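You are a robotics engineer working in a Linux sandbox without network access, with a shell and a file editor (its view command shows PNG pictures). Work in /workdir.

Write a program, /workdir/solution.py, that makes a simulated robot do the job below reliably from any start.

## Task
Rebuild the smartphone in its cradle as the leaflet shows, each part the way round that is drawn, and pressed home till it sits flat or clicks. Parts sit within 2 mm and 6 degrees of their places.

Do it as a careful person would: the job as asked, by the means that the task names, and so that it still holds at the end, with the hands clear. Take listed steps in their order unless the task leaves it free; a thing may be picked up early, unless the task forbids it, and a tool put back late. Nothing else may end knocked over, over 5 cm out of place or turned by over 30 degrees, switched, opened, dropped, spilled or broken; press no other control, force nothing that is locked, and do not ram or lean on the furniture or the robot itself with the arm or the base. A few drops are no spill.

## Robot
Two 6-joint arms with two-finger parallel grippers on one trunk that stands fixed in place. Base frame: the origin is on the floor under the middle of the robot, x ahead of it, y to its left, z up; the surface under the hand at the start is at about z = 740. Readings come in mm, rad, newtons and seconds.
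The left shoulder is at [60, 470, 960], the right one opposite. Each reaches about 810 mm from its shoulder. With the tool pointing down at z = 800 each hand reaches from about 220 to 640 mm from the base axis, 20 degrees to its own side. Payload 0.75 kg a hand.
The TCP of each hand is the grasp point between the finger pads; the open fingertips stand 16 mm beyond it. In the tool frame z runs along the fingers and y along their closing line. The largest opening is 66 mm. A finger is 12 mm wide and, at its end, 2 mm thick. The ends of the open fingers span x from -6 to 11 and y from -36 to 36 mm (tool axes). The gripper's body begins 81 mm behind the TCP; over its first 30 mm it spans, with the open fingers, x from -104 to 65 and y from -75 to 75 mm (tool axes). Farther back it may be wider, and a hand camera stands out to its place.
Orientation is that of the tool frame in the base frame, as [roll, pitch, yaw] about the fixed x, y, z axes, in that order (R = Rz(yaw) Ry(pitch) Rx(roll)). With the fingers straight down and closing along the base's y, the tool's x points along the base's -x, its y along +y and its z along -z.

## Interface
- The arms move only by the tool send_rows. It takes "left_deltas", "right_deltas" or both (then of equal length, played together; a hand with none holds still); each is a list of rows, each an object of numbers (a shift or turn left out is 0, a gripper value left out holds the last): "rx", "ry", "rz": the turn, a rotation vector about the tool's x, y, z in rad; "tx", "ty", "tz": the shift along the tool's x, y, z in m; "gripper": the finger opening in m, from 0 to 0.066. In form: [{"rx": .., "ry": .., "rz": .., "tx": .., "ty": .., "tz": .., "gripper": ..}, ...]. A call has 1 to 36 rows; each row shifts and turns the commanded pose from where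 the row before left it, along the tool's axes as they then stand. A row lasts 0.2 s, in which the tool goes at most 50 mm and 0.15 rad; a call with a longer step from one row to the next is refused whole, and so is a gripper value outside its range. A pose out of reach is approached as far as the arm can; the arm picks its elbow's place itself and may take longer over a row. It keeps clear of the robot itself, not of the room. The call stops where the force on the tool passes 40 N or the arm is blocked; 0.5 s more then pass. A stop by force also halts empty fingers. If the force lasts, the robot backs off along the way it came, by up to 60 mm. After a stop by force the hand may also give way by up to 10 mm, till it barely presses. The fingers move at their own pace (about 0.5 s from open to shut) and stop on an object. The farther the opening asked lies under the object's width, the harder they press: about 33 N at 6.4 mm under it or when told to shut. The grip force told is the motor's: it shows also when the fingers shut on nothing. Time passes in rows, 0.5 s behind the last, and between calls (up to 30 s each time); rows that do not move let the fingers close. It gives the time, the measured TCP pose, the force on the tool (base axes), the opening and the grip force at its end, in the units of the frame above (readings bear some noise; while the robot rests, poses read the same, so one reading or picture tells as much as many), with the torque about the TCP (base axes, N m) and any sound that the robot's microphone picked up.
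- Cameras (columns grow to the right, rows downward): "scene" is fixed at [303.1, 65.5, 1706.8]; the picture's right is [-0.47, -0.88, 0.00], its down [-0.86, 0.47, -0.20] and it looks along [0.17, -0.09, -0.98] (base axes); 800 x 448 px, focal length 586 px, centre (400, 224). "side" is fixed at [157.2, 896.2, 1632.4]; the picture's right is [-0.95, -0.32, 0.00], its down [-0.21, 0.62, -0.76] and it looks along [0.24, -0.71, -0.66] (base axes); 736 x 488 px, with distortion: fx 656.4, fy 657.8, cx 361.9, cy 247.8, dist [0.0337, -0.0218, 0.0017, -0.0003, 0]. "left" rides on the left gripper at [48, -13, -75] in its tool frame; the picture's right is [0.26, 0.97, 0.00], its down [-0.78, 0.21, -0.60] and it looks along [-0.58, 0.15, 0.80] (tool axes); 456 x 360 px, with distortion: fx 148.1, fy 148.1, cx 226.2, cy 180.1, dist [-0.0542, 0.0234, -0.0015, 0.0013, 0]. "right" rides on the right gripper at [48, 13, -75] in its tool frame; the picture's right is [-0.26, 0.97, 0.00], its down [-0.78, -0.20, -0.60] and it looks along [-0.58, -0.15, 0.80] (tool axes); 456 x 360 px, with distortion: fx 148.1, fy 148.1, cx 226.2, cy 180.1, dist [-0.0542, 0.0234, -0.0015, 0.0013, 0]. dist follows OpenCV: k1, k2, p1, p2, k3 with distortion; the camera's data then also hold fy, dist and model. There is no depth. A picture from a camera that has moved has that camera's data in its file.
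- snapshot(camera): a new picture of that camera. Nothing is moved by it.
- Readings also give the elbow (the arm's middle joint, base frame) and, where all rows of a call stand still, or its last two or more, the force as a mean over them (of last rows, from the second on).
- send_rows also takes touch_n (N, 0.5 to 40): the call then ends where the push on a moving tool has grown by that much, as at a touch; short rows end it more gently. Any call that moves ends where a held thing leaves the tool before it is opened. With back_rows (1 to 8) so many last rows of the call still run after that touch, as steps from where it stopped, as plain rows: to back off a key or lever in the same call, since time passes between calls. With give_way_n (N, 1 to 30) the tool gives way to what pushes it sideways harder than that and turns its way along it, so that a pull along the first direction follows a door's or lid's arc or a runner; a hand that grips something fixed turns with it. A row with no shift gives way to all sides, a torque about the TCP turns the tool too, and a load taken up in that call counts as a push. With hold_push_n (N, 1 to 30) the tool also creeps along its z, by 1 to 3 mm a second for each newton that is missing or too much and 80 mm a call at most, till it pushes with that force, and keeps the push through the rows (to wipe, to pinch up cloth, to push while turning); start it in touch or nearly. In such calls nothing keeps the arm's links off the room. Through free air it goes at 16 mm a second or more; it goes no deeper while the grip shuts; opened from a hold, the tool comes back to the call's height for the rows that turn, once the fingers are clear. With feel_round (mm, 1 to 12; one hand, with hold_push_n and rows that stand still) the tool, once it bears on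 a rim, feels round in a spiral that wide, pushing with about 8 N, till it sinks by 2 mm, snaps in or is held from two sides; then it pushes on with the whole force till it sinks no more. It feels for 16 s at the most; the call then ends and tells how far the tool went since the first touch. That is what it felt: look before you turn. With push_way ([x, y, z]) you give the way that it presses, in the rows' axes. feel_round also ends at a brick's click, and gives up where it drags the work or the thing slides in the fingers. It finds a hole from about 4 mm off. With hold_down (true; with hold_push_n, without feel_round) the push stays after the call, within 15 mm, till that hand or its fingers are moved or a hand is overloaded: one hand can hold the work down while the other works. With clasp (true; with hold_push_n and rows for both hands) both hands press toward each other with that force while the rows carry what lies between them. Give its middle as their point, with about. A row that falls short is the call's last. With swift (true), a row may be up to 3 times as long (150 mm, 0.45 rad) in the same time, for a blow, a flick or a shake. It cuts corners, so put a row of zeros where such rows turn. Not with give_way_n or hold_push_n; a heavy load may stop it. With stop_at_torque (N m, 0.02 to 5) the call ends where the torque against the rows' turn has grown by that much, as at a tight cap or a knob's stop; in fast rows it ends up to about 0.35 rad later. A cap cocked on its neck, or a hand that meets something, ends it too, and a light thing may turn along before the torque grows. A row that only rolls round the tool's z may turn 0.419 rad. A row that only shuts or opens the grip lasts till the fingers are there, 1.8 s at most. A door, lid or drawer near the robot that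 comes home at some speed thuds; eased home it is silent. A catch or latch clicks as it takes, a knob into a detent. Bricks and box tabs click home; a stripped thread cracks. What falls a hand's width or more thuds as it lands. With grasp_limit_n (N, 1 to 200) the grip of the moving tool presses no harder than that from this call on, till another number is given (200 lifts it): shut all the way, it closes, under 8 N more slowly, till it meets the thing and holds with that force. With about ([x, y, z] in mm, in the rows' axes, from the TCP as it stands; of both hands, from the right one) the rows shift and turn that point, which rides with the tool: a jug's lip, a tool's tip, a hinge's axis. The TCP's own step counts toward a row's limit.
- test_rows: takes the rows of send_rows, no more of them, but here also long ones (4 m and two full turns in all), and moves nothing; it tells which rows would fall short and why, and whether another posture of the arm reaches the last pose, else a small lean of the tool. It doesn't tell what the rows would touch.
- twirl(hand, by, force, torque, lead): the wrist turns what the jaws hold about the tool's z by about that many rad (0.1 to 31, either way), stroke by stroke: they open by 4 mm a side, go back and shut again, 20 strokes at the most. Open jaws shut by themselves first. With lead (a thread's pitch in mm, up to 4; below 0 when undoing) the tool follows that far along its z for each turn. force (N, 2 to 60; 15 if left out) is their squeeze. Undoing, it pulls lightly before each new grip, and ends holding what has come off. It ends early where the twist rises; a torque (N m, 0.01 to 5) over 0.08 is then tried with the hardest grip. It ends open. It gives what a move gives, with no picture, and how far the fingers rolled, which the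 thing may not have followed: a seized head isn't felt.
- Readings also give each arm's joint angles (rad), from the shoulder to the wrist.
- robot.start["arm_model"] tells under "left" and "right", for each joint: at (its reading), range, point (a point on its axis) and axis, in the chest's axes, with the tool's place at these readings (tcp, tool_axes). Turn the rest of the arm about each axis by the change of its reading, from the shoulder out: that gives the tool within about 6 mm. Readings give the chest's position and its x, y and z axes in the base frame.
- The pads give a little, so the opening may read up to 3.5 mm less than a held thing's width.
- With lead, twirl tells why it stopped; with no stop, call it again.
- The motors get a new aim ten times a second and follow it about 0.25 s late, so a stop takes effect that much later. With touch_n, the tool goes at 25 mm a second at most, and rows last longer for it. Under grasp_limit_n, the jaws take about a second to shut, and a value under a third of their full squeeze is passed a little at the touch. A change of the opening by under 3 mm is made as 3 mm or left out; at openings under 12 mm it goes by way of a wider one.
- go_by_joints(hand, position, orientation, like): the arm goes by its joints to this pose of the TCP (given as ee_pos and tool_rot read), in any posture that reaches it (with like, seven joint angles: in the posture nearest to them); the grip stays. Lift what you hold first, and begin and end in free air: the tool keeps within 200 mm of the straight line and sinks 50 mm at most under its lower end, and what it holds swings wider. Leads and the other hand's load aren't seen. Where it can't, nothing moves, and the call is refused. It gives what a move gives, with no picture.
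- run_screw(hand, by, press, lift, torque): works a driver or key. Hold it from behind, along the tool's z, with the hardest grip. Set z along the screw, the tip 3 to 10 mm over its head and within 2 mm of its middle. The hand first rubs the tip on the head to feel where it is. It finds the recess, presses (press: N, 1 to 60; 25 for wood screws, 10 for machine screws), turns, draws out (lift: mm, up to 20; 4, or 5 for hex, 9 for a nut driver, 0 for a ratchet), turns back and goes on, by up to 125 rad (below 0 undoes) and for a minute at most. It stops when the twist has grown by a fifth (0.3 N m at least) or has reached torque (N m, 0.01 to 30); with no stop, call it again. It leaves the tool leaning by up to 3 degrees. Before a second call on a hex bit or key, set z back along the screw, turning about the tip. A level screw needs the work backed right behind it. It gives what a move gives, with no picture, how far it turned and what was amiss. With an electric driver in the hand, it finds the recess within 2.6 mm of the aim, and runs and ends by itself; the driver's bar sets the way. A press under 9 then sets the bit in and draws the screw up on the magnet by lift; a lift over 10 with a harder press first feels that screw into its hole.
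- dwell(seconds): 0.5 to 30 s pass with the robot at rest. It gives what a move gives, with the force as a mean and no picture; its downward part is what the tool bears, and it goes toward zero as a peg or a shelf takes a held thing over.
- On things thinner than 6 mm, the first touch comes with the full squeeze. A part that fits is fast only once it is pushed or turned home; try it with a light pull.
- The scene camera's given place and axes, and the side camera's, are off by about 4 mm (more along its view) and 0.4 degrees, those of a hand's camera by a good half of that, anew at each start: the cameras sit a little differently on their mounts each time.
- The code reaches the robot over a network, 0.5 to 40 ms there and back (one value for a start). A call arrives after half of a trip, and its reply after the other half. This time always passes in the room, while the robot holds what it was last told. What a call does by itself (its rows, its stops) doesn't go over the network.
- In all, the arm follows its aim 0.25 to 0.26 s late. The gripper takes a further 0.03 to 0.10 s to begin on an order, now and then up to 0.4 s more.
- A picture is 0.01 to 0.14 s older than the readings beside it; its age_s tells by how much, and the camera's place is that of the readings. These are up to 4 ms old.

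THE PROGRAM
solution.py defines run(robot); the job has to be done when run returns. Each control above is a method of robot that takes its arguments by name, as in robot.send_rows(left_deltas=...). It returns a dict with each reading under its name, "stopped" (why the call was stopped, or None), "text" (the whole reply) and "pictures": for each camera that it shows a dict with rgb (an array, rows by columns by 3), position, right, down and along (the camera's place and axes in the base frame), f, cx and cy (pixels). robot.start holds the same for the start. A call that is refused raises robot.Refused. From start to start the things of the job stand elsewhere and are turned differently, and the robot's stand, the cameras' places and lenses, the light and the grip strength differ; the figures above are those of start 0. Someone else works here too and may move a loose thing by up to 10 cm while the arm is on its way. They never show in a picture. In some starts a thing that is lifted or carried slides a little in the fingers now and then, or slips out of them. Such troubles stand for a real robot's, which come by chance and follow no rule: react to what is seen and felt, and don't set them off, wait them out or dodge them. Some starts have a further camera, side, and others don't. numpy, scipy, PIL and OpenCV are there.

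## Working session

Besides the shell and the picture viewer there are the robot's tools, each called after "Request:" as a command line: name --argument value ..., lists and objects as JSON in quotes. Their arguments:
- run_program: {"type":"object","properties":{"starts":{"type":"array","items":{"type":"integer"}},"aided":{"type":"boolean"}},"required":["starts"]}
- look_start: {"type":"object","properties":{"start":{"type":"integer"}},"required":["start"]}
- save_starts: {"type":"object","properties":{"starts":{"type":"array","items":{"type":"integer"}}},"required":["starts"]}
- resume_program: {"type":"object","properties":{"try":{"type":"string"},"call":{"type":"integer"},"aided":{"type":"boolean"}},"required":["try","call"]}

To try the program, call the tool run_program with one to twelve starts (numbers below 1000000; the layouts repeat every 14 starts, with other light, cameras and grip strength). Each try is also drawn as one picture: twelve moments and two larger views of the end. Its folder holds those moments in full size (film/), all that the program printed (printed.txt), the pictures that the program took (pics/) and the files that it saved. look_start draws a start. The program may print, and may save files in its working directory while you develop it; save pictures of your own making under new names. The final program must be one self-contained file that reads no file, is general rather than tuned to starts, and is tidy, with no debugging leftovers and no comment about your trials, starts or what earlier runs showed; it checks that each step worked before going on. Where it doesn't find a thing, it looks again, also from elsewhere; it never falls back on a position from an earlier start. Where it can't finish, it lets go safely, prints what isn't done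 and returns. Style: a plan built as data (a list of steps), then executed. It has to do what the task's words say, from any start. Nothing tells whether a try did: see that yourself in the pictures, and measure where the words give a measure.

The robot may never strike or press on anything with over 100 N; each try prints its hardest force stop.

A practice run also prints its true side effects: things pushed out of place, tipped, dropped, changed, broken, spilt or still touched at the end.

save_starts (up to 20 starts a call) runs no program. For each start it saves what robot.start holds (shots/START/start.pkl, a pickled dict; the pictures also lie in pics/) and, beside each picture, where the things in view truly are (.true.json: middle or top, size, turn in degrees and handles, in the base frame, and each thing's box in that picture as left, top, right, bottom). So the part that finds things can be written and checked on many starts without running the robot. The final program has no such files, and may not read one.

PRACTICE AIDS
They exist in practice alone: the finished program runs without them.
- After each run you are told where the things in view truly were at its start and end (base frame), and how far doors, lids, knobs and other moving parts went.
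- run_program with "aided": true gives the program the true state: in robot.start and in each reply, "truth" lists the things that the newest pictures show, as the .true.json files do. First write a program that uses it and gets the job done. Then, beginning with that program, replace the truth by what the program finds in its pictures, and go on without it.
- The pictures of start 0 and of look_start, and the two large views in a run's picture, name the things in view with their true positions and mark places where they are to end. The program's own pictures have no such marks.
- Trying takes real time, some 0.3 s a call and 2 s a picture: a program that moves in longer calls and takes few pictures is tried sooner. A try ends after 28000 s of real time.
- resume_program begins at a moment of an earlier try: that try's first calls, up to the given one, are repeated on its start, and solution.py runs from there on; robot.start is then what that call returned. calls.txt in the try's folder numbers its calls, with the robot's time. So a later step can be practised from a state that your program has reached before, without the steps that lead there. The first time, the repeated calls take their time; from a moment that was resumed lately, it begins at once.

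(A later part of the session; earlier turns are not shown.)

```bash
cd /workdir; sed -n 1,350p src/f_job.py
```

```text
# ------------------------------------------------------------------------------------------------ the job

LEANS = {44: 5, 36: .5, 28: 0, 20: 1, 10: 4}
CEILING, THIN, RELAY_COST, SWING = 785., 2.5, 6., 109.
INSET, RISE, DOWN = 1.5, (2., 1.6), np.array([0, 0, -1.])
PARKING = {hand: flat(370, 340 * side, 900) @ leaning(0, .35) for hand, side in SIDE.items()}
FINGER_POINTS = np.array([(x + k * grown_x, y + k * grown_y, 16.6 - k * 31.6)
                          for k in (0, .05, .1, .16, .23, .3, .4, .6, 1)
                          for x, grown_x in ((-2.5, -7), (3.5, 0), (9.5, 6.3)) for y, grown_y in ((0, 2.8), (2, 11))])

# pose: the tool in the part's axes.  across: how wide the part is between the fingers.  kind: heading and lean.
# last_lean: to which the hand swings if the part has to be righted.
Grip = namedtuple('Grip', 'pose across kind cost last_lean', defaults=[None])
# spot: where the part is set down on the way, or None if it goes to its seat.
Leg = namedtuple('Leg', 'cost arm grip spot')


class Unfinished(Exception):
    pass


TROUBLES = Unfinished, Dropped, np.linalg.LinAlgError


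def seat_of(name):
    return flat(*PARTS[name].seat)


def outline_of(name):
    return at_height(rect(*PARTS[name].size[:2]), 0)


def grips_for(name, lowest_bite):
    (length, width, height), bite = PARTS[name].size, max(PARTS[name].bite, lowest_bite)
    for quarter, (lean, cost) in product(range(4), LEANS.items()):
        across = length if quarter % 2 else width
        if across <= 60:
            pose = leaning(quarter * np.pi / 2, np.radians(lean), bite)
            yield Grip(pose, across, (quarter, lean), cost + 8 * (height < THIN and across < width))


def righting_grips(name, pose):
    """Grips for a part that lies face down or stands on an edge."""
    if pose[2, 2] < -.5 or not edges_of(name):
        for grip in grips_for(name, .1):
            lean = grip.kind[1]
            if lean > 30:
                yield grip._replace(pose=faces_of(name)[1] @ grip.pose, cost=grip.cost - lean,
                                    last_lean=(max(LEANS) if PARTS[name].size[2] < THIN else lean) - SWING)
    else:
        stance = max(edges_of(name), key=lambda stance: (pose @ inv(stance))[2, 2])
        across, _, tall = size_of(name, stance)
        for way, lean in product((1, -1), LEANS):
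            if lean - 45 * way < 70:
                pose = inv(stance) @ leaning(way * np.pi / 2, np.radians(lean), tall - 5)
                yield Grip(pose, across, (way, lean), lean / 4, lean - 45 * way)


def leading_corner(name, side):
    return np.array([-1, side, 0]) * PARTS[name].size / 2


def entering(name, side, tilt):
    """The part's pose from its seat as it enters, with the corner toward the arm lowest."""
    part, corner = PARTS[name], leading_corner(name, side)
    if part.hover is None:
        shift, (pitch, roll) = -INSET * np.sign(corner), np.maximum(tilt, np.divide(RISE, part.size[:2]))
    else:
        shift, (pitch, roll) = (0, 0, part.hover), tilt
    R = turn([-side * roll, -pitch, 0])
    return pose_of(R, corner - R @ corner + shift)


def intrusion(T, opening, height_under):
    """How deep the fingers or the hand would reach into things at this pose."""
    fingers = apply(T, np.vstack([(FINGER_POINTS + (0, opening / 2, 0)) * (1, side, 1) for side in (-1, 1)]))
    hand = apply(T, HAND_OUTLINE[:-2])
    return max((height_under(fingers) - fingers[:, 2]).max(), (np.maximum(height_under(hand), TABLE_Z + 20) + 6 - hand[:, 2]).max(), 0)


def room_for(T, across, height_under, gaps):
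    """The widest of these gaps by which the fingers can stand open around a part without meeting its neighbours."""
    least = intrusion(T, across, height_under)
    return next((gap for gap in gaps if intrusion(T, across + gap + 1.5, height_under) < least + .5), gaps[-1])


class Job:
    def __init__(self, robot):
        self.robot, self.belief = robot, Belief()
        self.arms = [Arm(robot, self.belief, hand) for hand in SIDE]
        self.sight = Sight(robot, self.belief)
        self.home, self.out = set(), set(SIDE)
        self.setbacks, self.misses, self.tries = Counter(), Counter(), Counter()

    # ---------------------------------------------------------------- getting about

    def held_by(self, arm):
        return [name for name in PARTS if self.belief.parent.get(name) == arm.tool]

    def park(self, arm):
        if arm.hand in self.out:
            arm.send(arm.through(arm.way_to(PARKING[arm.hand], CEILING + 25)))
            self.out.remove(arm.hand)

    def go(self, arm, T, **options):
        """Brings a hand over the work to a pose, once the other one is out of the way."""
        self.park(self.arms[arm is self.arms[0]])
        self.out.add(arm.hand)
        load = [apply(self.belief.local[name], outline_of(name)) for name in self.held_by(arm)]
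        far = np.hypot(*(apply(T, TIP) - arm.tip())[:2]) > 25 or np.abs(arm.angles_for(T) - arm.angles).max() > .3
        arm.run_in(T, way=arm.way_to(raised(T, 8), CEILING, load) if far else [], **options)

    def look_from(self, arm, x, y, z):
        views = [flat(x, y, z) @ leaning(heading * SIDE[arm.hand], lean) for lean in (.6, .4) for heading in (0, -.3, -.6, -1.2, .5)]
        self.go(arm, next((T for T in views if arm.reaches(T)), views[2]), opening=66)
        return self.sight.picture(arm)

    def nearer_arm(self, y):
        """The arm for work at this y; near the middle, the one that is out already."""
        return max(self.arms, key=lambda arm: y * SIDE[arm.hand] + 50 * (arm.hand in self.out))

    # ---------------------------------------------------------------- finding things

    def survey(self):
        """Measures the fingers in the hand cameras, and finds the cradle, the mats and the back cover."""
        left, right = self.arms
        for arm in self.arms:
            picture = Picture(self.robot.start['pictures'][arm.hand])
            picture.image[..., 1:] = 0
            self.belief.learn(*self.sight.match(arm, picture, arm.tool)[1])
        self.find_fixture(left, 'cradle', 540, 20)
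        self.find_fixture(left, 'wide mat', 500, 220)
        self.belief.put(BACK, None, flat(500, 230, TABLE_Z), spread(50, 5, .1, 1))
        self.find(BACK)
        self.find_fixture(right, 'module mat', 500, -180)

    def find_fixture(self, arm, name, x, y):
        sigma, level = spread(10, .2, .001, .1), TABLE_Z + MAT_HEIGHT
        self.belief.put(name, None, flat(x, y, level), sigma)
        for part in PARTS:
            if PARTS[part].mat == name:
                self.belief.put(part, name, flat(*PARTS[part].stand, STAND_HEIGHT), spread(.5, .15, .004, .01))
        for dx, dy in ((-25, 0), (-60, 50), (-60, -50), (-100, 0)):
            picture = self.look_from(arm, x + dx, y + dy + 40 * SIDE[arm.hand] * (name == 'cradle'), 870)
            if self.sight.search(arm, picture, name, (x, y, level), 140, np.radians(np.arange(-32, 33, 4)), sigma):
                self.sight.see(arm, picture, 'cradle')
                self.sight.see(arm, picture, arm.tool)
                return
        raise Unfinished(f'the {name} was not found')

    def find(self, name):
        """Looks for a part around where it was last believed to be: for a sure match nearby, for any, and for it on edge."""
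        large = name in LARGE
        (x, y), z, step = self.belief.pose(name)[:2, 3], *((870, 130) if large else (805, 80))
        places = {(np.clip(x + i * step, 400, 560), np.clip(y + j * step, -380, 420)) for i, j in product(range(-1, 2), range(-2, 3))}
        places = sorted(places, key=lambda place: np.hypot((4 if large else 1) * (place[0] - x), place[1] - y))
        rounds = [([] if large else places[:5], dict(least_rating=1.8)), (places, {}),
                  (places if edges_of(name) else [], dict(on_edge=True, radius=75))]
        for (px, py), options in ((place, options) for some, options in rounds for place in some):
            arm = self.nearer_arm(py)
            picture = self.look_from(arm, px - 15, py, z)
            self.take_bearings(arm, picture, [name])
            if self.search(arm, picture, name, px, py, **options):
                note('FOUND', name, untwist(self.belief.pose(name)) * (1, 1, 1, 57.3, 57.3, 57.3), options, level=0)  #D
                return
        raise Unfinished(f'the {name} was not found')

    def search(self, arm, picture, name, x, y, radius=120, least_rating=0., on_edge=False):
        part, large = PARTS[name], name in LARGE
        half = 90 if on_edge else part.period / 2
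        yaws = yaw_of(self.belief.pose(name)) + np.radians(np.arange(-half, half, 7.5 if max(part.size) > 50 else 15))
        centre = x, y, TABLE_Z + (4 if large else 12)
        return self.sight.search(arm, picture, name, centre, radius + 75 * large, yaws, spread(4, 2.5, .05, .15), least_rating, on_edge)

    def take_bearings(self, arm, picture, doubtful):
        """Measures the nearest fixture in view, and the phone if it is near, which tells where the camera is."""
        def distance(name):
            return np.linalg.norm(self.belief.pose(name)[:3, 3] - arm.tip())

        for fixture in sorted((name for name in ('cradle', *MATS) if name in self.belief.local), key=distance)[:2]:
            if self.sight.see(arm, picture, fixture, doubtful):
                break
        for host in (FRAME, BOARD):
            if host in self.home and host not in doubtful and distance(host) < 130:
                if host == FRAME or any(PARTS[name].host == host for name in doubtful):
                    self.measure(arm, picture, host, doubtful)

    def measure(self, arm, picture, name, without=()):
        """Tells whether a part shows at or near the pose at which it is believed to be."""
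        if self.sight.see(arm, picture, name, without):
            return True
        cov = self.belief.cov.copy()
        self.belief.loosen(name, spread(3, 1.5, .1, .15))
        if self.sight.see(arm, picture, name, without):
            return True
        self.belief.cov = cov
        return False

    def check(self, arm, name, either_way=False):
        picture = self.sight.picture(arm)
        self.take_bearings(arm, picture, [name])
        if either_way:
            self.sight.tell_way_round(arm, picture, name)
        seen = self.measure(arm, picture, name)
        note('   OFFSET', name, self.offset(name) * (1, 1, 1, 1e3, 1e3, 1e3), level=1 if np.abs(self.offset(name)).max() < 10 else 3)  #D
        return seen

    def back_cover_moved(self, arm, name):
        """Tells whether the back cover, lying near where a hand works on another part, is found in a new place."""
        x, y, _ = before = self.belief.pose(BACK)[:3, 3]
        if name == BACK or self.belief.parent[BACK] is not None or np.linalg.norm(before - arm.tip()) > 200:
            return False
        picture = self.sight.picture(arm)
        self.take_bearings(arm, picture, [name])
        if not self.measure(arm, picture, BACK):
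            self.search(arm, picture, BACK, x, y)
        note('BACKMOVED', before, self.belief.pose(BACK)[:3, 3], level=1) if np.linalg.norm(self.belief.pose(BACK)[:3, 3] - before) > 10 else 0  #D
        return np.linalg.norm(self.belief.pose(BACK)[:3, 3] - before) > 10

    def inspect(self, *names):
        """Measures parts in the phone from above and from two sides, and looks for those that aren't there."""
        x, y, _ = np.mean([self.place_of(name)[:3, 3] for name in names], 0)
        arm, sightings = self.nearer_arm(y), Counter()
        for name in names:
            self.belief.put(name, PARTS[name].host, seat_of(name), spread(1.5, 1, .06, .02 if name in LARGE else .06))
        for dx, dy in ((-8, 0), (-75, -10), (-45, 70)):
            picture = self.look_from(arm, x + dx, y + dy * SIDE[arm.hand], 795)
            self.take_bearings(arm, picture, names)
            sightings.update(name for name in names if self.measure(arm, picture, name))
        for name in names:
            note('  INSPECT', name, sightings[name], self.offset(name) * (1, 1, 1, 1e3, 1e3, 1e3), 'misfit', np.array(self.misfit(name)), level=0)  #D
            if sightings[name] < 2:
                self.find(name)

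    def place_of(self, name):
        return self.belief.pose(PARTS[name].host) @ seat_of(name)

    def offset(self, name):
        return untwist(inv(self.place_of(name)) @ self.belief.pose(name))

    def corner_offsets(self, name, pose=np.eye(4)):
        """How far the part's corners are from where they would be at this pose from its seat."""
        return apply(twist(self.offset(name)), outline_of(name)) - apply(pose, outline_of(name))

    def misfit(self, name):
        """How far the part's corners are aside of their places, and above them, at the most."""
        offsets = self.corner_offsets(name)
        return np.abs(offsets[:, :2]).max(), offsets[:, 2].max()

    def hides_parts(self, name):
        """Tells whether this is a cover lying on the phone; if it has to come off, the parts under it need a new look."""
        return name in LOOSE_UNDER and self.offset(name)[2] > -6

    # ---------------------------------------------------------------- choosing how to carry

    def surroundings(self, name, pose):
        return self.sight.relief(*pose[:2, 3], 180, .6, self.belief.family(name))

    def overhangs(self, name):
        """Tells whether the fingertips can reach below a part's underside."""
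        return self.belief.parent[name] in (PARTS[name].mat or FRAME, FRAME)

    def tilt_for(self, arm, name, grip_pose):
        """The least pitch or roll at which an arm with this grip can bring the part to its seat, or None."""
        way = np.array([1, 0] if abs(grip_pose[0, 1]) > .7 else [0, 1])
        tilts = (way * tilt for tilt in np.radians(np.arange(0, 27, 2)))
        return next((tilt for tilt in tilts if arm.works_at(self.place_of(name) @ entering(name, SIDE[arm.hand], tilt) @ grip_pose)), None)

    def setback(self, arm, grip):
        """A grip costs the more, the more often it or one across the same sides has failed since the last pick."""
        return self.setbacks[arm.hand, grip.across] + self.setbacks[arm.hand, grip.kind]

    def ways_in(self, name, grips):
        """The arms and grips with which a part can be brought to its seat."""
        place, width = self.place_of(name), PARTS[name].size[1]
        height_under = self.surroundings(name, place)
        for arm, grip in product(self.arms, grips):
            tilt = self.tilt_for(arm, name, grip.pose)
            if tilt is not None:
                T = place @ entering(name, SIDE[arm.hand], tilt) @ grip.pose
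                squeeze = sum(intrusion(T, grip.across + gap, height_under) for gap in (2, 5))
                cost = (.4 if name == BACK else .04) * np.degrees(tilt.max()) ** 2 + 3 * (not arm.reaches(T, .06))
                cost += 12 * (grip.across != width > 50) + self.tries[name, arm.hand, grip.across] / 2
                yield Leg(grip.cost + squeeze + cost, arm, grip, None)

    def next_leg(self, name):
        """The best way to take a part to its seat, or else to a free spot from which another grip can take it on."""
        here = self.belief.pose(name)
        height_under = self.surroundings(name, here)

        def pick_cost(arm, grip, caution=2.):
            T = here @ grip.pose
            if not arm.works_at(T, .015):
                return np.inf
            return caution * intrusion(T, min(grip.across + 4, 66), height_under) + self.setback(arm, grip)

        def by_cost(legs):
            return sorted((leg for leg in legs if leg.cost < np.inf), key=lambda leg: leg.cost)

        if here[2, 2] < (.5 if edges_of(name) else 0):
            picks = by_cost(Leg(grip.cost + pick_cost(arm, grip, .25), arm, grip, None)
                            for arm, grip in product(self.arms, righting_grips(name, here)))
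            return next((leg for pick in picks for leg in self.swings(name, pick)), None)
        grips = list(grips_for(name, -np.inf if self.overhangs(name) else .1))
        levelled = inv(here) @ flat(*here[:3, 3], yaw_of(here))
        if levelled[2, 2] < np.cos(.03):
            grips += [grip._replace(pose=levelled @ grip.pose, cost=grip.cost + 1) for grip in grips]
        unseen = 30 * self.hides_parts(name)
        legs = by_cost(leg._replace(cost=leg.cost + pick_cost(leg.arm, leg.grip) + unseen) for leg in self.ways_in(name, grips))
        picks = by_cost(Leg(grip.cost + pick_cost(arm, grip) + RELAY_COST, arm, grip, None) for arm, grip in product(self.arms, grips))
        onward = by_cost(self.ways_in(name, list(grips_for(name, .1))))
        for awkwardness, spot in self.free_spots(name) if picks and onward else ():
            if legs and legs[0].cost < picks[0].cost + onward[0].cost + awkwardness + .5:
                break
            first, second = (next((leg for leg in options[:12] if leg.arm.works_at(spot @ leg.grip.pose, .08)), None)
                             for options in (picks, onward))
            if first:
                rest = second.cost if second else 50 + 30 * awkwardness
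                legs = by_cost(legs + [first._replace(cost=first.cost + awkwardness + rest, spot=spot)])
        return legs[0] if legs else None

    def swings(self, name, pick):
        """Ways to right a part: swung past its edge and let go over a free spot, it topples onto its underside."""
        T = leaning(np.pi - 1.7 * SIDE[pick.arm.hand], np.radians(pick.grip.last_lean))
        T = raised(T, max(7 - apply(T, HAND_OUTLINE)[:, 2].min(), 1 - apply(T @ inv(pick.grip.pose), outline_of(name))[:, 2].min()))
        height_under = self.sight.relief(430, 0, 280, 2, [name])
        for lift, (_, spot) in product((0, 10), self.free_spots(name)):
            if pick.arm.works_at(spot @ T, .08) and height_under(apply(spot @ T, HAND_BACK)).max() < TABLE_Z + 1 + lift:
                yield pick._replace(spot=raised(spot, lift) @ T @ inv(pick.grip.pose))

    def free_spots(self, name):
        """Poses on the table between the arms with room for the part and the fingers, the least awkward first."""
        length, width, _ = PARTS[name].size
        height_under = self.sight.relief(430, 0, 280, 2, self.belief.family(name))
        grid = np.array([(x, y, 0) for x, y in product(np.linspace(-.5, .5, 31), repeat=2)])
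        room = grid * (length + (14 if length > 60 else 36), width + 30, 0)
        places = product(range(360, 441, 20), range(-160, 161, 20), np.radians(np.arange(-120, 121, 15)))
        for awkwardness, x, y, yaw in sorted((np.hypot(x - 400, y) / 200 + abs(yaw) / 2, x, y, yaw) for x, y, yaw in places):
            if height_under(apply(flat(x, y, 0, yaw), room)).max() < TABLE_Z + 1:
                yield awkwardness, flat(x, y, TABLE_Z, yaw)

    # ---------------------------------------------------------------- carrying

    def pick(self, arm, name, grip):
        """Takes a part; tells whether it is in the hand."""
        belief, height = self.belief, PARTS[name].size[2]
        planned = belief.pose(name)
        height_under, clear = self.surroundings(name, planned), height - min(PARTS[name].bite, 0)
        opening = min(grip.across + room_for(planned @ grip.pose, grip.across, height_under, (18, 12, 8, 6, 4)), 66)
        self.go(arm, raised(planned @ grip.pose, clear + 22), opening=min(grip.across + 30, 66))
```

```bash
cd /workdir; sed -n 350,700p src/f_job.py
```

```text
        self.go(arm, raised(planned @ grip.pose, clear + 22), opening=min(grip.across + 30, 66))
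        if self.back_cover_moved(arm, name):
            return False
        for above in (clear + 5, None):
            if not self.check(arm, name, either_way=above is not None):
                self.setbacks[arm.hand, grip.across] += 1
                if name in LARGE or not self.search(arm, self.sight.picture(arm), name, *planned[:2, 3], 20, least_rating=1.8):
                    self.find(name)
                return False
            if np.abs(untwist(inv(planned) @ belief.pose(name)) / (8, 8, 8, .2, .2, .2)).max() > 1:
                return False
            if above:
                arm.settle(raised(belief.pose(name) @ grip.pose, above), 1.5, 1.5, tries=3)
        arm.open(opening, rest=0)
        T = raised(belief.pose(name) @ grip.pose, -.6 * min(self.misses[name, arm.hand], 2))
        arm.settle(raised(T, clear + 3), 1., 1.5, tries=4)
        if arm.settle(T, .9, .5, rise=clear + 3, tries=12):
            note('   at', apply(T, TIP) - arm.tip(), 'opening', opening)  #D
            if height < THIN and not self.overhangs(name):
                arm.lead(raised(arm.pose(), -.5), 1.5 * DOWN)
            arm.open(grip.across - (4.5 if height < 3 else 6), rest=3)
        note('   shut', apply(T, TIP) - arm.tip(), 'width', arm.opening, 'of', grip.across, level=1 if -1.6 < arm.opening - grip.across < .5 else 0)  #D
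        if not -2.2 < arm.opening - grip.across < 1:
            self.setbacks[arm.hand, grip.across] += 2.5
            self.setbacks[arm.hand, grip.kind] += 1.5
            self.misses[name, arm.hand] += arm.opening < grip.across
            arm.open(opening)
            arm.rise(25, pace=.5)
            belief.loosen(name, spread(3, .4, .02, .15))
            return False
        belief.hand_over(name, arm.tool, spread(.7, .4, .01, .005))
        belief.local[name][1, 3] = 0
        self.home.discard(name)
        self.setbacks.clear()
        arm.holding = arm.opening
        arm.rise(25, pace=.5)
        return True

    def let_go(self, arm, name, onto):
        """Opens as far as there is room, and rises clear of the part."""
        self.belief.hand_over(name, onto, spread(.5, .5, .03, .02))
        height_under = self.surroundings(name, self.belief.pose(name))
        room = room_for(raised(arm.pose(), -1.5 if PARTS[name].clicks else .7), arm.opening, height_under, (10, 7, 5, 3.5))
        note('   room', room)  #D
        arm.open(arm.opening + room)
        arm.rise(16, pace=.5)

    def check_hold(self, arm, name):
        """Measures how the part sits between the fingers now; it tips there, the more if it is thin, but hardly turns."""
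        closing, tip = np.abs(self.belief.local[name][1, :2]) > .7, .05 if PARTS[name].size[2] < 3 else .018
        self.belief.loosen(name, np.r_[np.where(closing, .4, .8), .8, np.where(closing, tip, min(tip, 1 / arm.opening)), .006])
        return self.check(arm, name)

    def set_down(self, arm, name, spot=None):
        """Lays a part on the table, at a given spot or else at the first that the hand reaches."""
        def goal():
            T = spot @ inv(self.belief.local[name])
            return raised(T, max(TABLE_Z - apply(T, FINGER_POINTS)[:, 2].min(), 0))

        if spot is None:
            spots = (spot for _, spot in self.free_spots(name) if arm.works_at(spot @ inv(self.belief.local[name])))
            spot = next(spots, self.belief.pose(name))
        self.go(arm, raised(goal(), 16))
        if self.back_cover_moved(arm, name):
            return self.set_down(arm, name)
        self.check_hold(arm, name)
        arm.run_in(raised(goal(), 4), learn=.7)
        arm.run_in(raised(goal(), -1), learn=0)
        self.let_go(arm, name, None)
        x, y, _ = self.belief.local[name][:3, 3]
        self.belief.put(name, None, flat(x, y, TABLE_Z, yaw_of(self.belief.local[name])), spread(2, .3, .003, .06))

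    def draw_in(self, arm, name, tilt):
        """Sets a part's lowest corner down inside its brackets and draws it up against them, first across, then along.

        Tells whether the picture shows it between them."""
        side, place = SIDE[arm.hand], self.place_of(name)
        corner, pose = leading_corner(name, side), entering(name, side, tilt)
        along, across = np.sign(corner[:2, None]) * place[:3, :2].T

        def stray():
            return apply(self.belief.pose(name), corner) - apply(place, corner)

        def push(way, force):
            arm.lead(pose_of(None, way * (max(-way @ stray(), 0) + .5)) @ arm.pose(), force)
            note('   push', stray() * (1, -side, 1), (self.offset(name)[3:] * 1e3).round(), level=2)  #D

        def straighten(force):
            roll, _, yaw = self.offset(name)[3:]
            R = place[:3, :3] @ turn([side * np.clip(-side * roll - max(tilt[1], .008), 0, .03), 0, -yaw]) @ place[:3, :3].T
            pivot = apply(self.belief.pose(name), corner)
            arm.lead(pose_of(R, pivot - R @ pivot) @ arm.pose(), force)

        def between_brackets():
            self.jolted(FRAME)
            self.belief.loosen(name, spread(.8, .4, .015, .007))
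            seen = self.check(arm, name)
            short = -np.sign(corner[:2]) * self.corner_offsets(name, pose @ flat(*INSET * np.sign(corner[:2])))[:, :2]
            note('  DRAWN', name, seen, 'corner', (apply(twist(self.offset(name)), corner) - corner) * (1, -side, 1), (self.offset(name)[3:] * 1e3).round(), 'worst', np.array([short.min(), short.max()]), level=0)  #D
            return seen and short.min() > -.95 and short.max() < 1.15

        T = place @ pose @ inv(self.belief.local[name])
        arm.settle(raised(T, 5), 1., 1.5, tries=3)
        arm.settle(raised(T, .3), .9, 1.2, tries=8)
        push(DOWN, 4.5 * DOWN)
        push(across, 4.5 * DOWN + 1.5 * across)
        straighten(4.5 * DOWN + .7 * across)
        push(along, 4.5 * DOWN + .5 * across + (2.5 if PARTS[name].size[1] > 50 and tilt[1] < .02 else 1.5) * along)
        arm.lead(arm.pose(), 2 * DOWN)
        if between_brackets():
            return True
        if np.abs(stray()[:2]).max() > .8:
            return False
        straighten(2 * DOWN)
        return between_brackets()

    def hover_over(self, arm, name, tilt):
        """Holds a part just over its seat, high enough for the fingertips to keep clear of its neighbours.

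        Once the back cover's rim is down around the parts it stays there, since it would jolt them on its way out."""
        pose = entering(name, SIDE[arm.hand], tilt)
        T = self.place_of(name) @ pose @ inv(self.belief.local[name])
        height_under = self.surroundings(name, T)
        lift = max(intrusion(raised(T, -2.7), arm.opening + gap, height_under) for gap in (4, 8, 13)) * (name != FRAME)
        arm.settle(raised(T, lift + 5), *((.6, 1.5, 8, 8) if name == BACK else (1., 1.5, 8, 3)))
        short = 0
        for i in range(16):
            miss = arm.run_in(raised(T, lift), learn=.4)
            short = short + 1 if miss[2] < -1 else 0
            if short > 2:
                lift, short = lift - miss[2], 0
            offsets = self.corner_offsets(name, raised(pose, lift))
            entered = name == BACK and offsets[:, 2].mean() + lift < 1.8 and np.abs(offsets[:, 0]).max() < 1.3
            note('     hover', i, 'lift %.1f' % lift, 'x', offsets[:, 0].mean().round(2), 'y', offsets[:, 1].mean().round(2), 'z', offsets[:, 2], entered, level=2)  #D
            if entered or np.all(np.abs(offsets) < (1 + .06 * i) * np.array([.6, .6, .9])):
                break
        note('  HOVER', name, i, 'lift %.1f' % lift, self.offset(name)[:3], (self.offset(name)[3:] * 1e3).round(), level=0)  #D
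        return True

    def insert(self, arm, name):
        """Puts the part in the hand into its place, or lays it on the table if it is held too badly for that."""
        part = PARTS[name]
        for above in (18, 8, 8, 8):
            tilt = self.tilt_for(arm, name, inv(self.belief.local[name]))
            if tilt is None:
                break
            self.go(arm, raised(self.place_of(name) @ entering(name, SIDE[arm.hand], tilt) @ inv(self.belief.local[name]), above))
            if not self.check_hold(arm, name):
                break
            if above < 10 and arm.reaches(self.place_of(name) @ entering(name, SIDE[arm.hand], tilt) @ inv(self.belief.local[name]), -.02):
                if (self.draw_in if part.hover is None else self.hover_over)(arm, name, tilt):
                    self.let_go(arm, name, part.host)
                    self.jolted(part.host)
                    return True
                arm.rise(8, pace=.5)
        note('SHIFTED', name, level=0)  #D
        self.set_down(arm, name)
        return False

    def jolted(self, name):
        """Allows for the play that a part and those under it have in their places."""
        while name in PARTS:
            self.belief.loosen(name, spread(.2, 0, 0, .002) if name == FRAME else spread(.6, .3, .01, .015))
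            name = PARTS[name].host

    def carry(self, name, leg):
        """Takes a part one leg further; tells whether it has been put into the phone."""
        note('LEG', name, leg.arm.hand, 'cost %.1f' % leg.cost, 'heading %.0f' % np.degrees(yaw_of(leg.grip.pose)), 'lean %.0f' % np.degrees(np.arcsin(leg.grip.pose[2, 0])), *(('tilt', np.degrees(self.tilt_for(leg.arm, name, leg.grip.pose))) if leg.spot is None else ('to', untwist(leg.spot)[[0, 1, 5]])), level=1)  #D
        try:
            if not self.pick(leg.arm, name, leg.grip):
                return False
            checkpoint(self, 'held ' + name)  #D
            if leg.spot is not None:
                self.set_down(leg.arm, name, leg.spot)
                return False
            self.tries[name, leg.arm.hand, leg.grip.across] += 1
            return self.insert(leg.arm, name)
        except Dropped:
            checkpoint(self, 'dropped ' + name)  #D
            self.belief.hand_over(name, None, spread(20, 20, .3, .5))
            leg.arm.rise(20)
            self.find(name)
            return False

    # ---------------------------------------------------------------- pressing

    def pointing(self, spot):
        """The arm that gets to a spot best, and its pose with the fingertips on it."""
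        def touch(arm, lean):
            away = spot - SHOULDER[arm.hand]
            return flat(*spot, np.arctan2(away[1], away[0]) + .35 * SIDE[arm.hand]) @ flat(x=1) @ leaning(0, lean)

        arm, lean = min(product(self.arms, np.radians([30, 36, 42])),
                        key=lambda c: max(c[0].angles_for(touch(*c))[1], 1.02) + .1 * c[1] - .03 * (c[0].hand in self.out))
        return arm, touch(arm, lean)

    def nudge(self, name):
        """Pushes a part that lies a little off toward its place, from the side on which it stands out the most.

        Tells whether there was room for the fingers there."""
        outline, here = outline_of(name), self.belief.pose(name)
        proud = (self.corner_offsets(name) * np.sign(outline))[:, :2]
        corner, axis = np.unravel_index(proud.argmax(), proud.shape)
        weights = (outline[:, axis] == outline[corner, axis]) * np.maximum(proud[:, axis], 0) ** 2
        handle = weights @ (outline - 4 * np.sign(outline) * (np.arange(3) != axis)) / weights.sum()
        outward = np.r_[here[:2, axis], 0] * np.sign(outline[corner, axis])
        arm, T = self.pointing(apply(here, handle + (0, 0, min(PARTS[name].size[2] / 2, 2))))
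        height_under = self.sight.relief(*here[:2, 3], 180, .5, ())
        free = [back for back in np.arange(0, 9, .5)
                if max(intrusion(flat(*(back + more) * outward) @ T, 0, height_under) for more in (0, 1, 2)) < .4]
        if not free:
            return False
        clear = free[0]
        start = flat(*(clear + 2) * outward) @ T
        self.go(arm, raised(start, 16), opening=0)
        arm.settle(raised(start, 8), 1., 1.5, tries=4)
        arm.settle(start, 1., .6, rise=8, tries=8)
        note('  NUDGE', name, arm.hand, 'handle', handle[:2], 'out', outward, 'clear', clear, 'proud %.1f' % proud.max(), 'at', arm.tip() - apply(start, TIP), level=0)  #D
        arm.lead(flat(*(clear - proud.max() - .7) * outward) @ T, np.zeros(3))
        note('     went', arm.tip() - apply(start, TIP), level=0)  #D
        arm.rise(16, pace=.5)
        self.jolted(PARTS[name].host)
        return True

    def press(self, name, hardest):
        """Presses a part with the fingertips, spread if it is a wide one, harder and harder till it clicks."""
        part, clicks = PARTS[name], self.clicks()
        arm, T = self.pointing(apply(self.belief.pose(name), (0, 0, part.size[2])))
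        self.go(arm, raised(T, 10), opening=.4 * part.size[1] * (part.size[1] > 50))
        arm.run_in(raised(T, 3), rise=6, learn=.7)
        arm.settle(raised(T, .8), .9, 1., rise=6, tries=8)
        touching, down = arm.aim, arm.bracing(.8 * DOWN + .23 * T[:3, 2])
        for force in range(7, hardest + 1, 5):
            ran = arm.send([touching + force * down], rest=2)
            note(f'   push {force}', apply(T, TIP) - arm.tip(), 'F', arm.force, 'aim1 %.3f' % arm.aim[1], self.clicks() > clicks)  #D
            if self.clicks() > clicks or not ran or np.hypot(*(apply(T, TIP) - arm.tip())[:2]) > min(part.size[:2]) / 4 + .08 * force:
                break
        if ran:
            arm.send([touching], rest=0)
        arm.rise(16, pace=.5)
        note('  PRESSED', name, force, self.clicks() > clicks, level=0)  #D
        self.jolted(part.host)

    # ---------------------------------------------------------------- steps

    def clicks(self):
        """How many parts have been heard to click home, less those heard to pop out again."""
        return sum(arm.heard['snap'] + arm.heard['click'] - arm.heard['pop'] for arm in self.arms)

    def in_doubt(self, name):
        """A part that has clicked home stays there, unless one has been heard to pop out for good."""
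        return not PARTS[name].clicks or self.clicks() < sum(PARTS[other].clicks for other in self.home)

    def fit(self, name):
        """Carries, nudges and presses a part till it has clicked, or till the pictures show it lying flat in its place."""
        part, clicks, presses, nudges = PARTS[name], self.clicks(), 0, 0
        for _ in range(24):
            (aside, above), (x, y, *_, yaw) = self.misfit(name), self.offset(name)
            above -= {FRAME: .6, 'battery': .5}.get(name, 0)
            down = above < 1 and aside < 1.9 - 1.6 * max(above - .5, 0)
            if (self.clicks() > clicks and np.hypot(x, y) < 4 or down and presses > 2) if part.clicks else down:
                seated = seat_of(name) @ flat(*np.clip((x, y), -PLAY, PLAY), 0, yaw)
                self.belief.put(name, part.host, seated, spread(.15, .1, .002, .2 / max(part.size)))
                self.home.add(name)
                checkpoint(self, 'done ' + name)  #D
                return
            if aside < (2.2 if part.clicks else .8) and above < 4 and abs(yaw) < .07 and presses < (3 if part.clicks else 1):
                self.press(name, 7 if not part.clicks else 32 if 'cover' in name else 17 + 5 * (presses > 1))
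                presses += 1
            else:
                leg, hid_parts = self.next_leg(name), self.hides_parts(name)
                if above < 4 and aside < (8 if leg is None else 3.2 * (nudges < 2 and not part.clicks)) and self.nudge(name):
                    nudges += 1
                elif leg is None:
                    break
                elif self.carry(name, leg):
                    presses = nudges = 0
                else:
                    if (hid_parts or leg.spot is None) and not self.hides_parts(name):
                        for other in LOOSE_UNDER.get(name, ()):
                            self.confirm(other)
                    continue
            self.inspect(name)
            checkpoint(self, 'placed ' + name)  #D
        self.home.discard(name)
        raise Unfinished(f'the {name} could not be fitted')

    def confirm(self, *names):
        """Makes sure that parts have stayed in their places."""
        names = list(filter(self.in_doubt, names))
        if names:
            self.inspect(*names)
        for name in filter(self.in_doubt, names):
            self.fit(name)

    def withdraw(self):
        """Puts down what a hand still holds, and takes both hands away."""
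        for arm in self.arms:
            for name in self.held_by(arm):
                with suppress(*TROUBLES):
                    self.set_down(arm, name)
                arm.open(arm.opening + 10)
            self.park(arm)


PLAN = [
    (Job.survey,),
    (Job.fit, FRAME),
    (Job.fit, 'earpiece'),
    (Job.fit, 'wide camera'),
    (Job.fit, 'main camera'),
    (Job.confirm, 'earpiece'),
    (Job.fit, 'vibration unit'),
    (Job.fit, 'loudspeaker'),
    (Job.fit, 'charging socket'),
    (Job.confirm, 'vibration unit', 'loudspeaker'),
    (Job.fit, BOARD),
    (Job.fit, 'card reader'),
    (Job.confirm, BOARD),
    (Job.fit, 'chip shield'),
    (Job.confirm, BOARD),
    (Job.fit, 'battery'),
    (Job.confirm, 'vibration unit', 'loudspeaker', 'charging socket'),
    (Job.fit, 'speaker cover'),
    (Job.confirm, BOARD, 'card reader', 'chip shield'),
    (Job.fit, 'board cover'),
    (Job.confirm, 'battery', 'speaker cover'),
    (Job.confirm, 'earpiece', 'wide camera', 'main camera'),
    (Job.fit, BACK),
]


def run(robot):
    job = Job(robot)
    try:
        for action, *names in PLAN:
            action(job, *names)
    except (*TROUBLES, robot.Refused) as trouble:
        print(f'Stopped: {trouble}. Not fitted:', ', '.join(name for name in PARTS if name not in job.home))
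    job.withdraw()
```

```bash
cd /workdir; grep -E "ends|FOUND|CK|LEG|shut" runs/095_start113/trace.txt | awk '{print substr($0,1,140)}' | head -90; cat tmp/xe2.py
```

```text
FOUND charging socket [426.96  25.25 747.02 -46.2  -96.86  96.85] {'on_edge': True, 'radius': 75}
LEG charging socket left cost 2.5 heading -90 lean -80 to [400.79  -5.95  -2.79]
   ends charging socket [1.8  1.93 2.  ]
   shut [-1.37  2.12  0.57] width 16.9 of 18.0
CK 306 held charging socket t=645 truth [424.0, 19.0, 772.0] yaw -5.0 tilt 90 [765.0, 779.0]
   ends charging socket [ 0.69 -0.1   2.4 ]
FOUND earpiece [421.11  81.3  744.97 -74.39 -65.83 -74.4 ] {'on_edge': True, 'radius': 75}
LEG earpiece left cost 2.5 heading -0 lean -80 to [420.63 -44.72   1.61]
   ends earpiece [1.97 1.9 ]
LEG earpiece left cost 2.5 heading -0 lean -80 to [420.63 -44.72   1.61]
   ends earpiece [2.16 2.11]
LEG earpiece left cost 2.5 heading -0 lean -80 to [420.63 -44.72   1.61]
   ends earpiece [2.24 2.17]
LEG earpiece left cost 2.5 heading -0 lean -80 to [420.63 -44.72   1.61]
   ends earpiece [2.19 2.13]
LEG earpiece left cost 2.5 heading -0 lean -80 to [420.63 -44.72   1.61]
   ends earpiece [2.27 2.2 ]
LEG earpiece left cost 2.5 heading -0 lean -80 to [420.63 -44.72   1.61]
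   ends earpiece [2.17 2.1 ]
LEG earpiece left cost 2.5 heading -0 lean -80 to [420.63 -44.72   1.61]
   ends earpiece [2.25 2.17]
LEG earpiece left cost 2.5 heading -0 lean -80 to [420.63 -44.72   1.61]
   ends earpiece [2.18 2.12]
FOUND main camera [360.82  70.7  746.9   89.76  -7.82  -7.81] {'on_edge': True, 'radius': 75}
LEG main camera left cost 2.5 heading 90 lean -80 to [420.7  -45.24   0.13]
   ends main camera [1.94 1.88]
LEG main camera left cost 2.5 heading -90 lean -80 to [420.7  -45.24  -2.79]
   ends main camera [1.93 1.72]
LEG main camera left cost 2.5 heading 90 lean -80 to [420.7  -45.24   0.13]
   ends main camera [1.91 1.87]
LEG main camera left cost 2.5 heading -90 lean -80 to [420.7  -45.24  -2.79]
   ends main camera [1.9  1.71]
LEG main camera left cost 2.5 heading 90 lean -80 to [420.7  -45.24   0.13]
   ends main camera [1.88 1.86]
LEG main camera left cost 2.5 heading -90 lean -80 to [420.7  -45.24  -2.79]
   ends main camera [1.93 1.74]
LEG main camera left cost 2.5 heading 90 lean -80 to [420.7  -45.24   0.13]
   ends main camera [1.95 1.92]
LEG main camera left cost 2.5 heading -90 lean -80 to [420.7  -45.24  -2.79]
   ends main camera [1.94 1.74]
FOUND vibration unit [377.71 112.37 745.46  89.84   6.35   6.35] {'on_edge': True, 'radius': 75}
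LEG vibration unit left cost 2.5 heading 90 lean -80 to [420.65 -44.89   0.13]
   ends vibration unit [1.77 1.89]
   shut [-0.64  0.9   0.31] width 14.8 of 16.0
CK 544 held vibration unit t=1238 truth [375.0, 110.0, 772.0] yaw -3.0 tilt 90 [767.0, 778.0]
   ends vibration unit [-0.16 -0.36]
def tell(job, name):
    for t in job.robot.truth:
        if t['name'].startswith(name): note('TRUTH', name, t['centre'], t['yaw'], t['tilt'], t['foot_top_z'], level=-1)
def experiment(job):
    for name in ('wide camera', 'charging socket', 'earpiece', 'loudspeaker', 'main camera', 'vibration unit'):
        x, y, _ = job.belief.pose(name)[:3, 3]
        job.belief.put(name, None, flat(x + 15, y - 10, TABLE_Z), spread(20, 20, .3, .5))
        try:
            job.find(name)
            for i in range(8):
                tell(job, name)
                if job.belief.pose(name)[2, 2] > .9:
                    arm = job.nearer_arm(job.belief.pose(name)[1, 3])
                    job.look_from(arm, *job.belief.pose(name)[:2, 3] - (15, 0), 780)
                    if job.check(arm, name, either_way=True) and job.belief.pose(name)[2, 2] > .9: break
                    if job.belief.pose(name)[2, 2] > .9: job.find(name)
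                    continue
                leg = job.next_leg(name)
                note('RIGHT', name, leg.arm.hand, leg.grip.kind, leg.grip.across, leg.grip.last_lean, 'up', job.belief.pose(name)[:3, 2], level=-1)
                job.carry(name, leg)
            tell(job, name)
        except Exception: note(traceback.format_exc()[-300:], level=-1)
```

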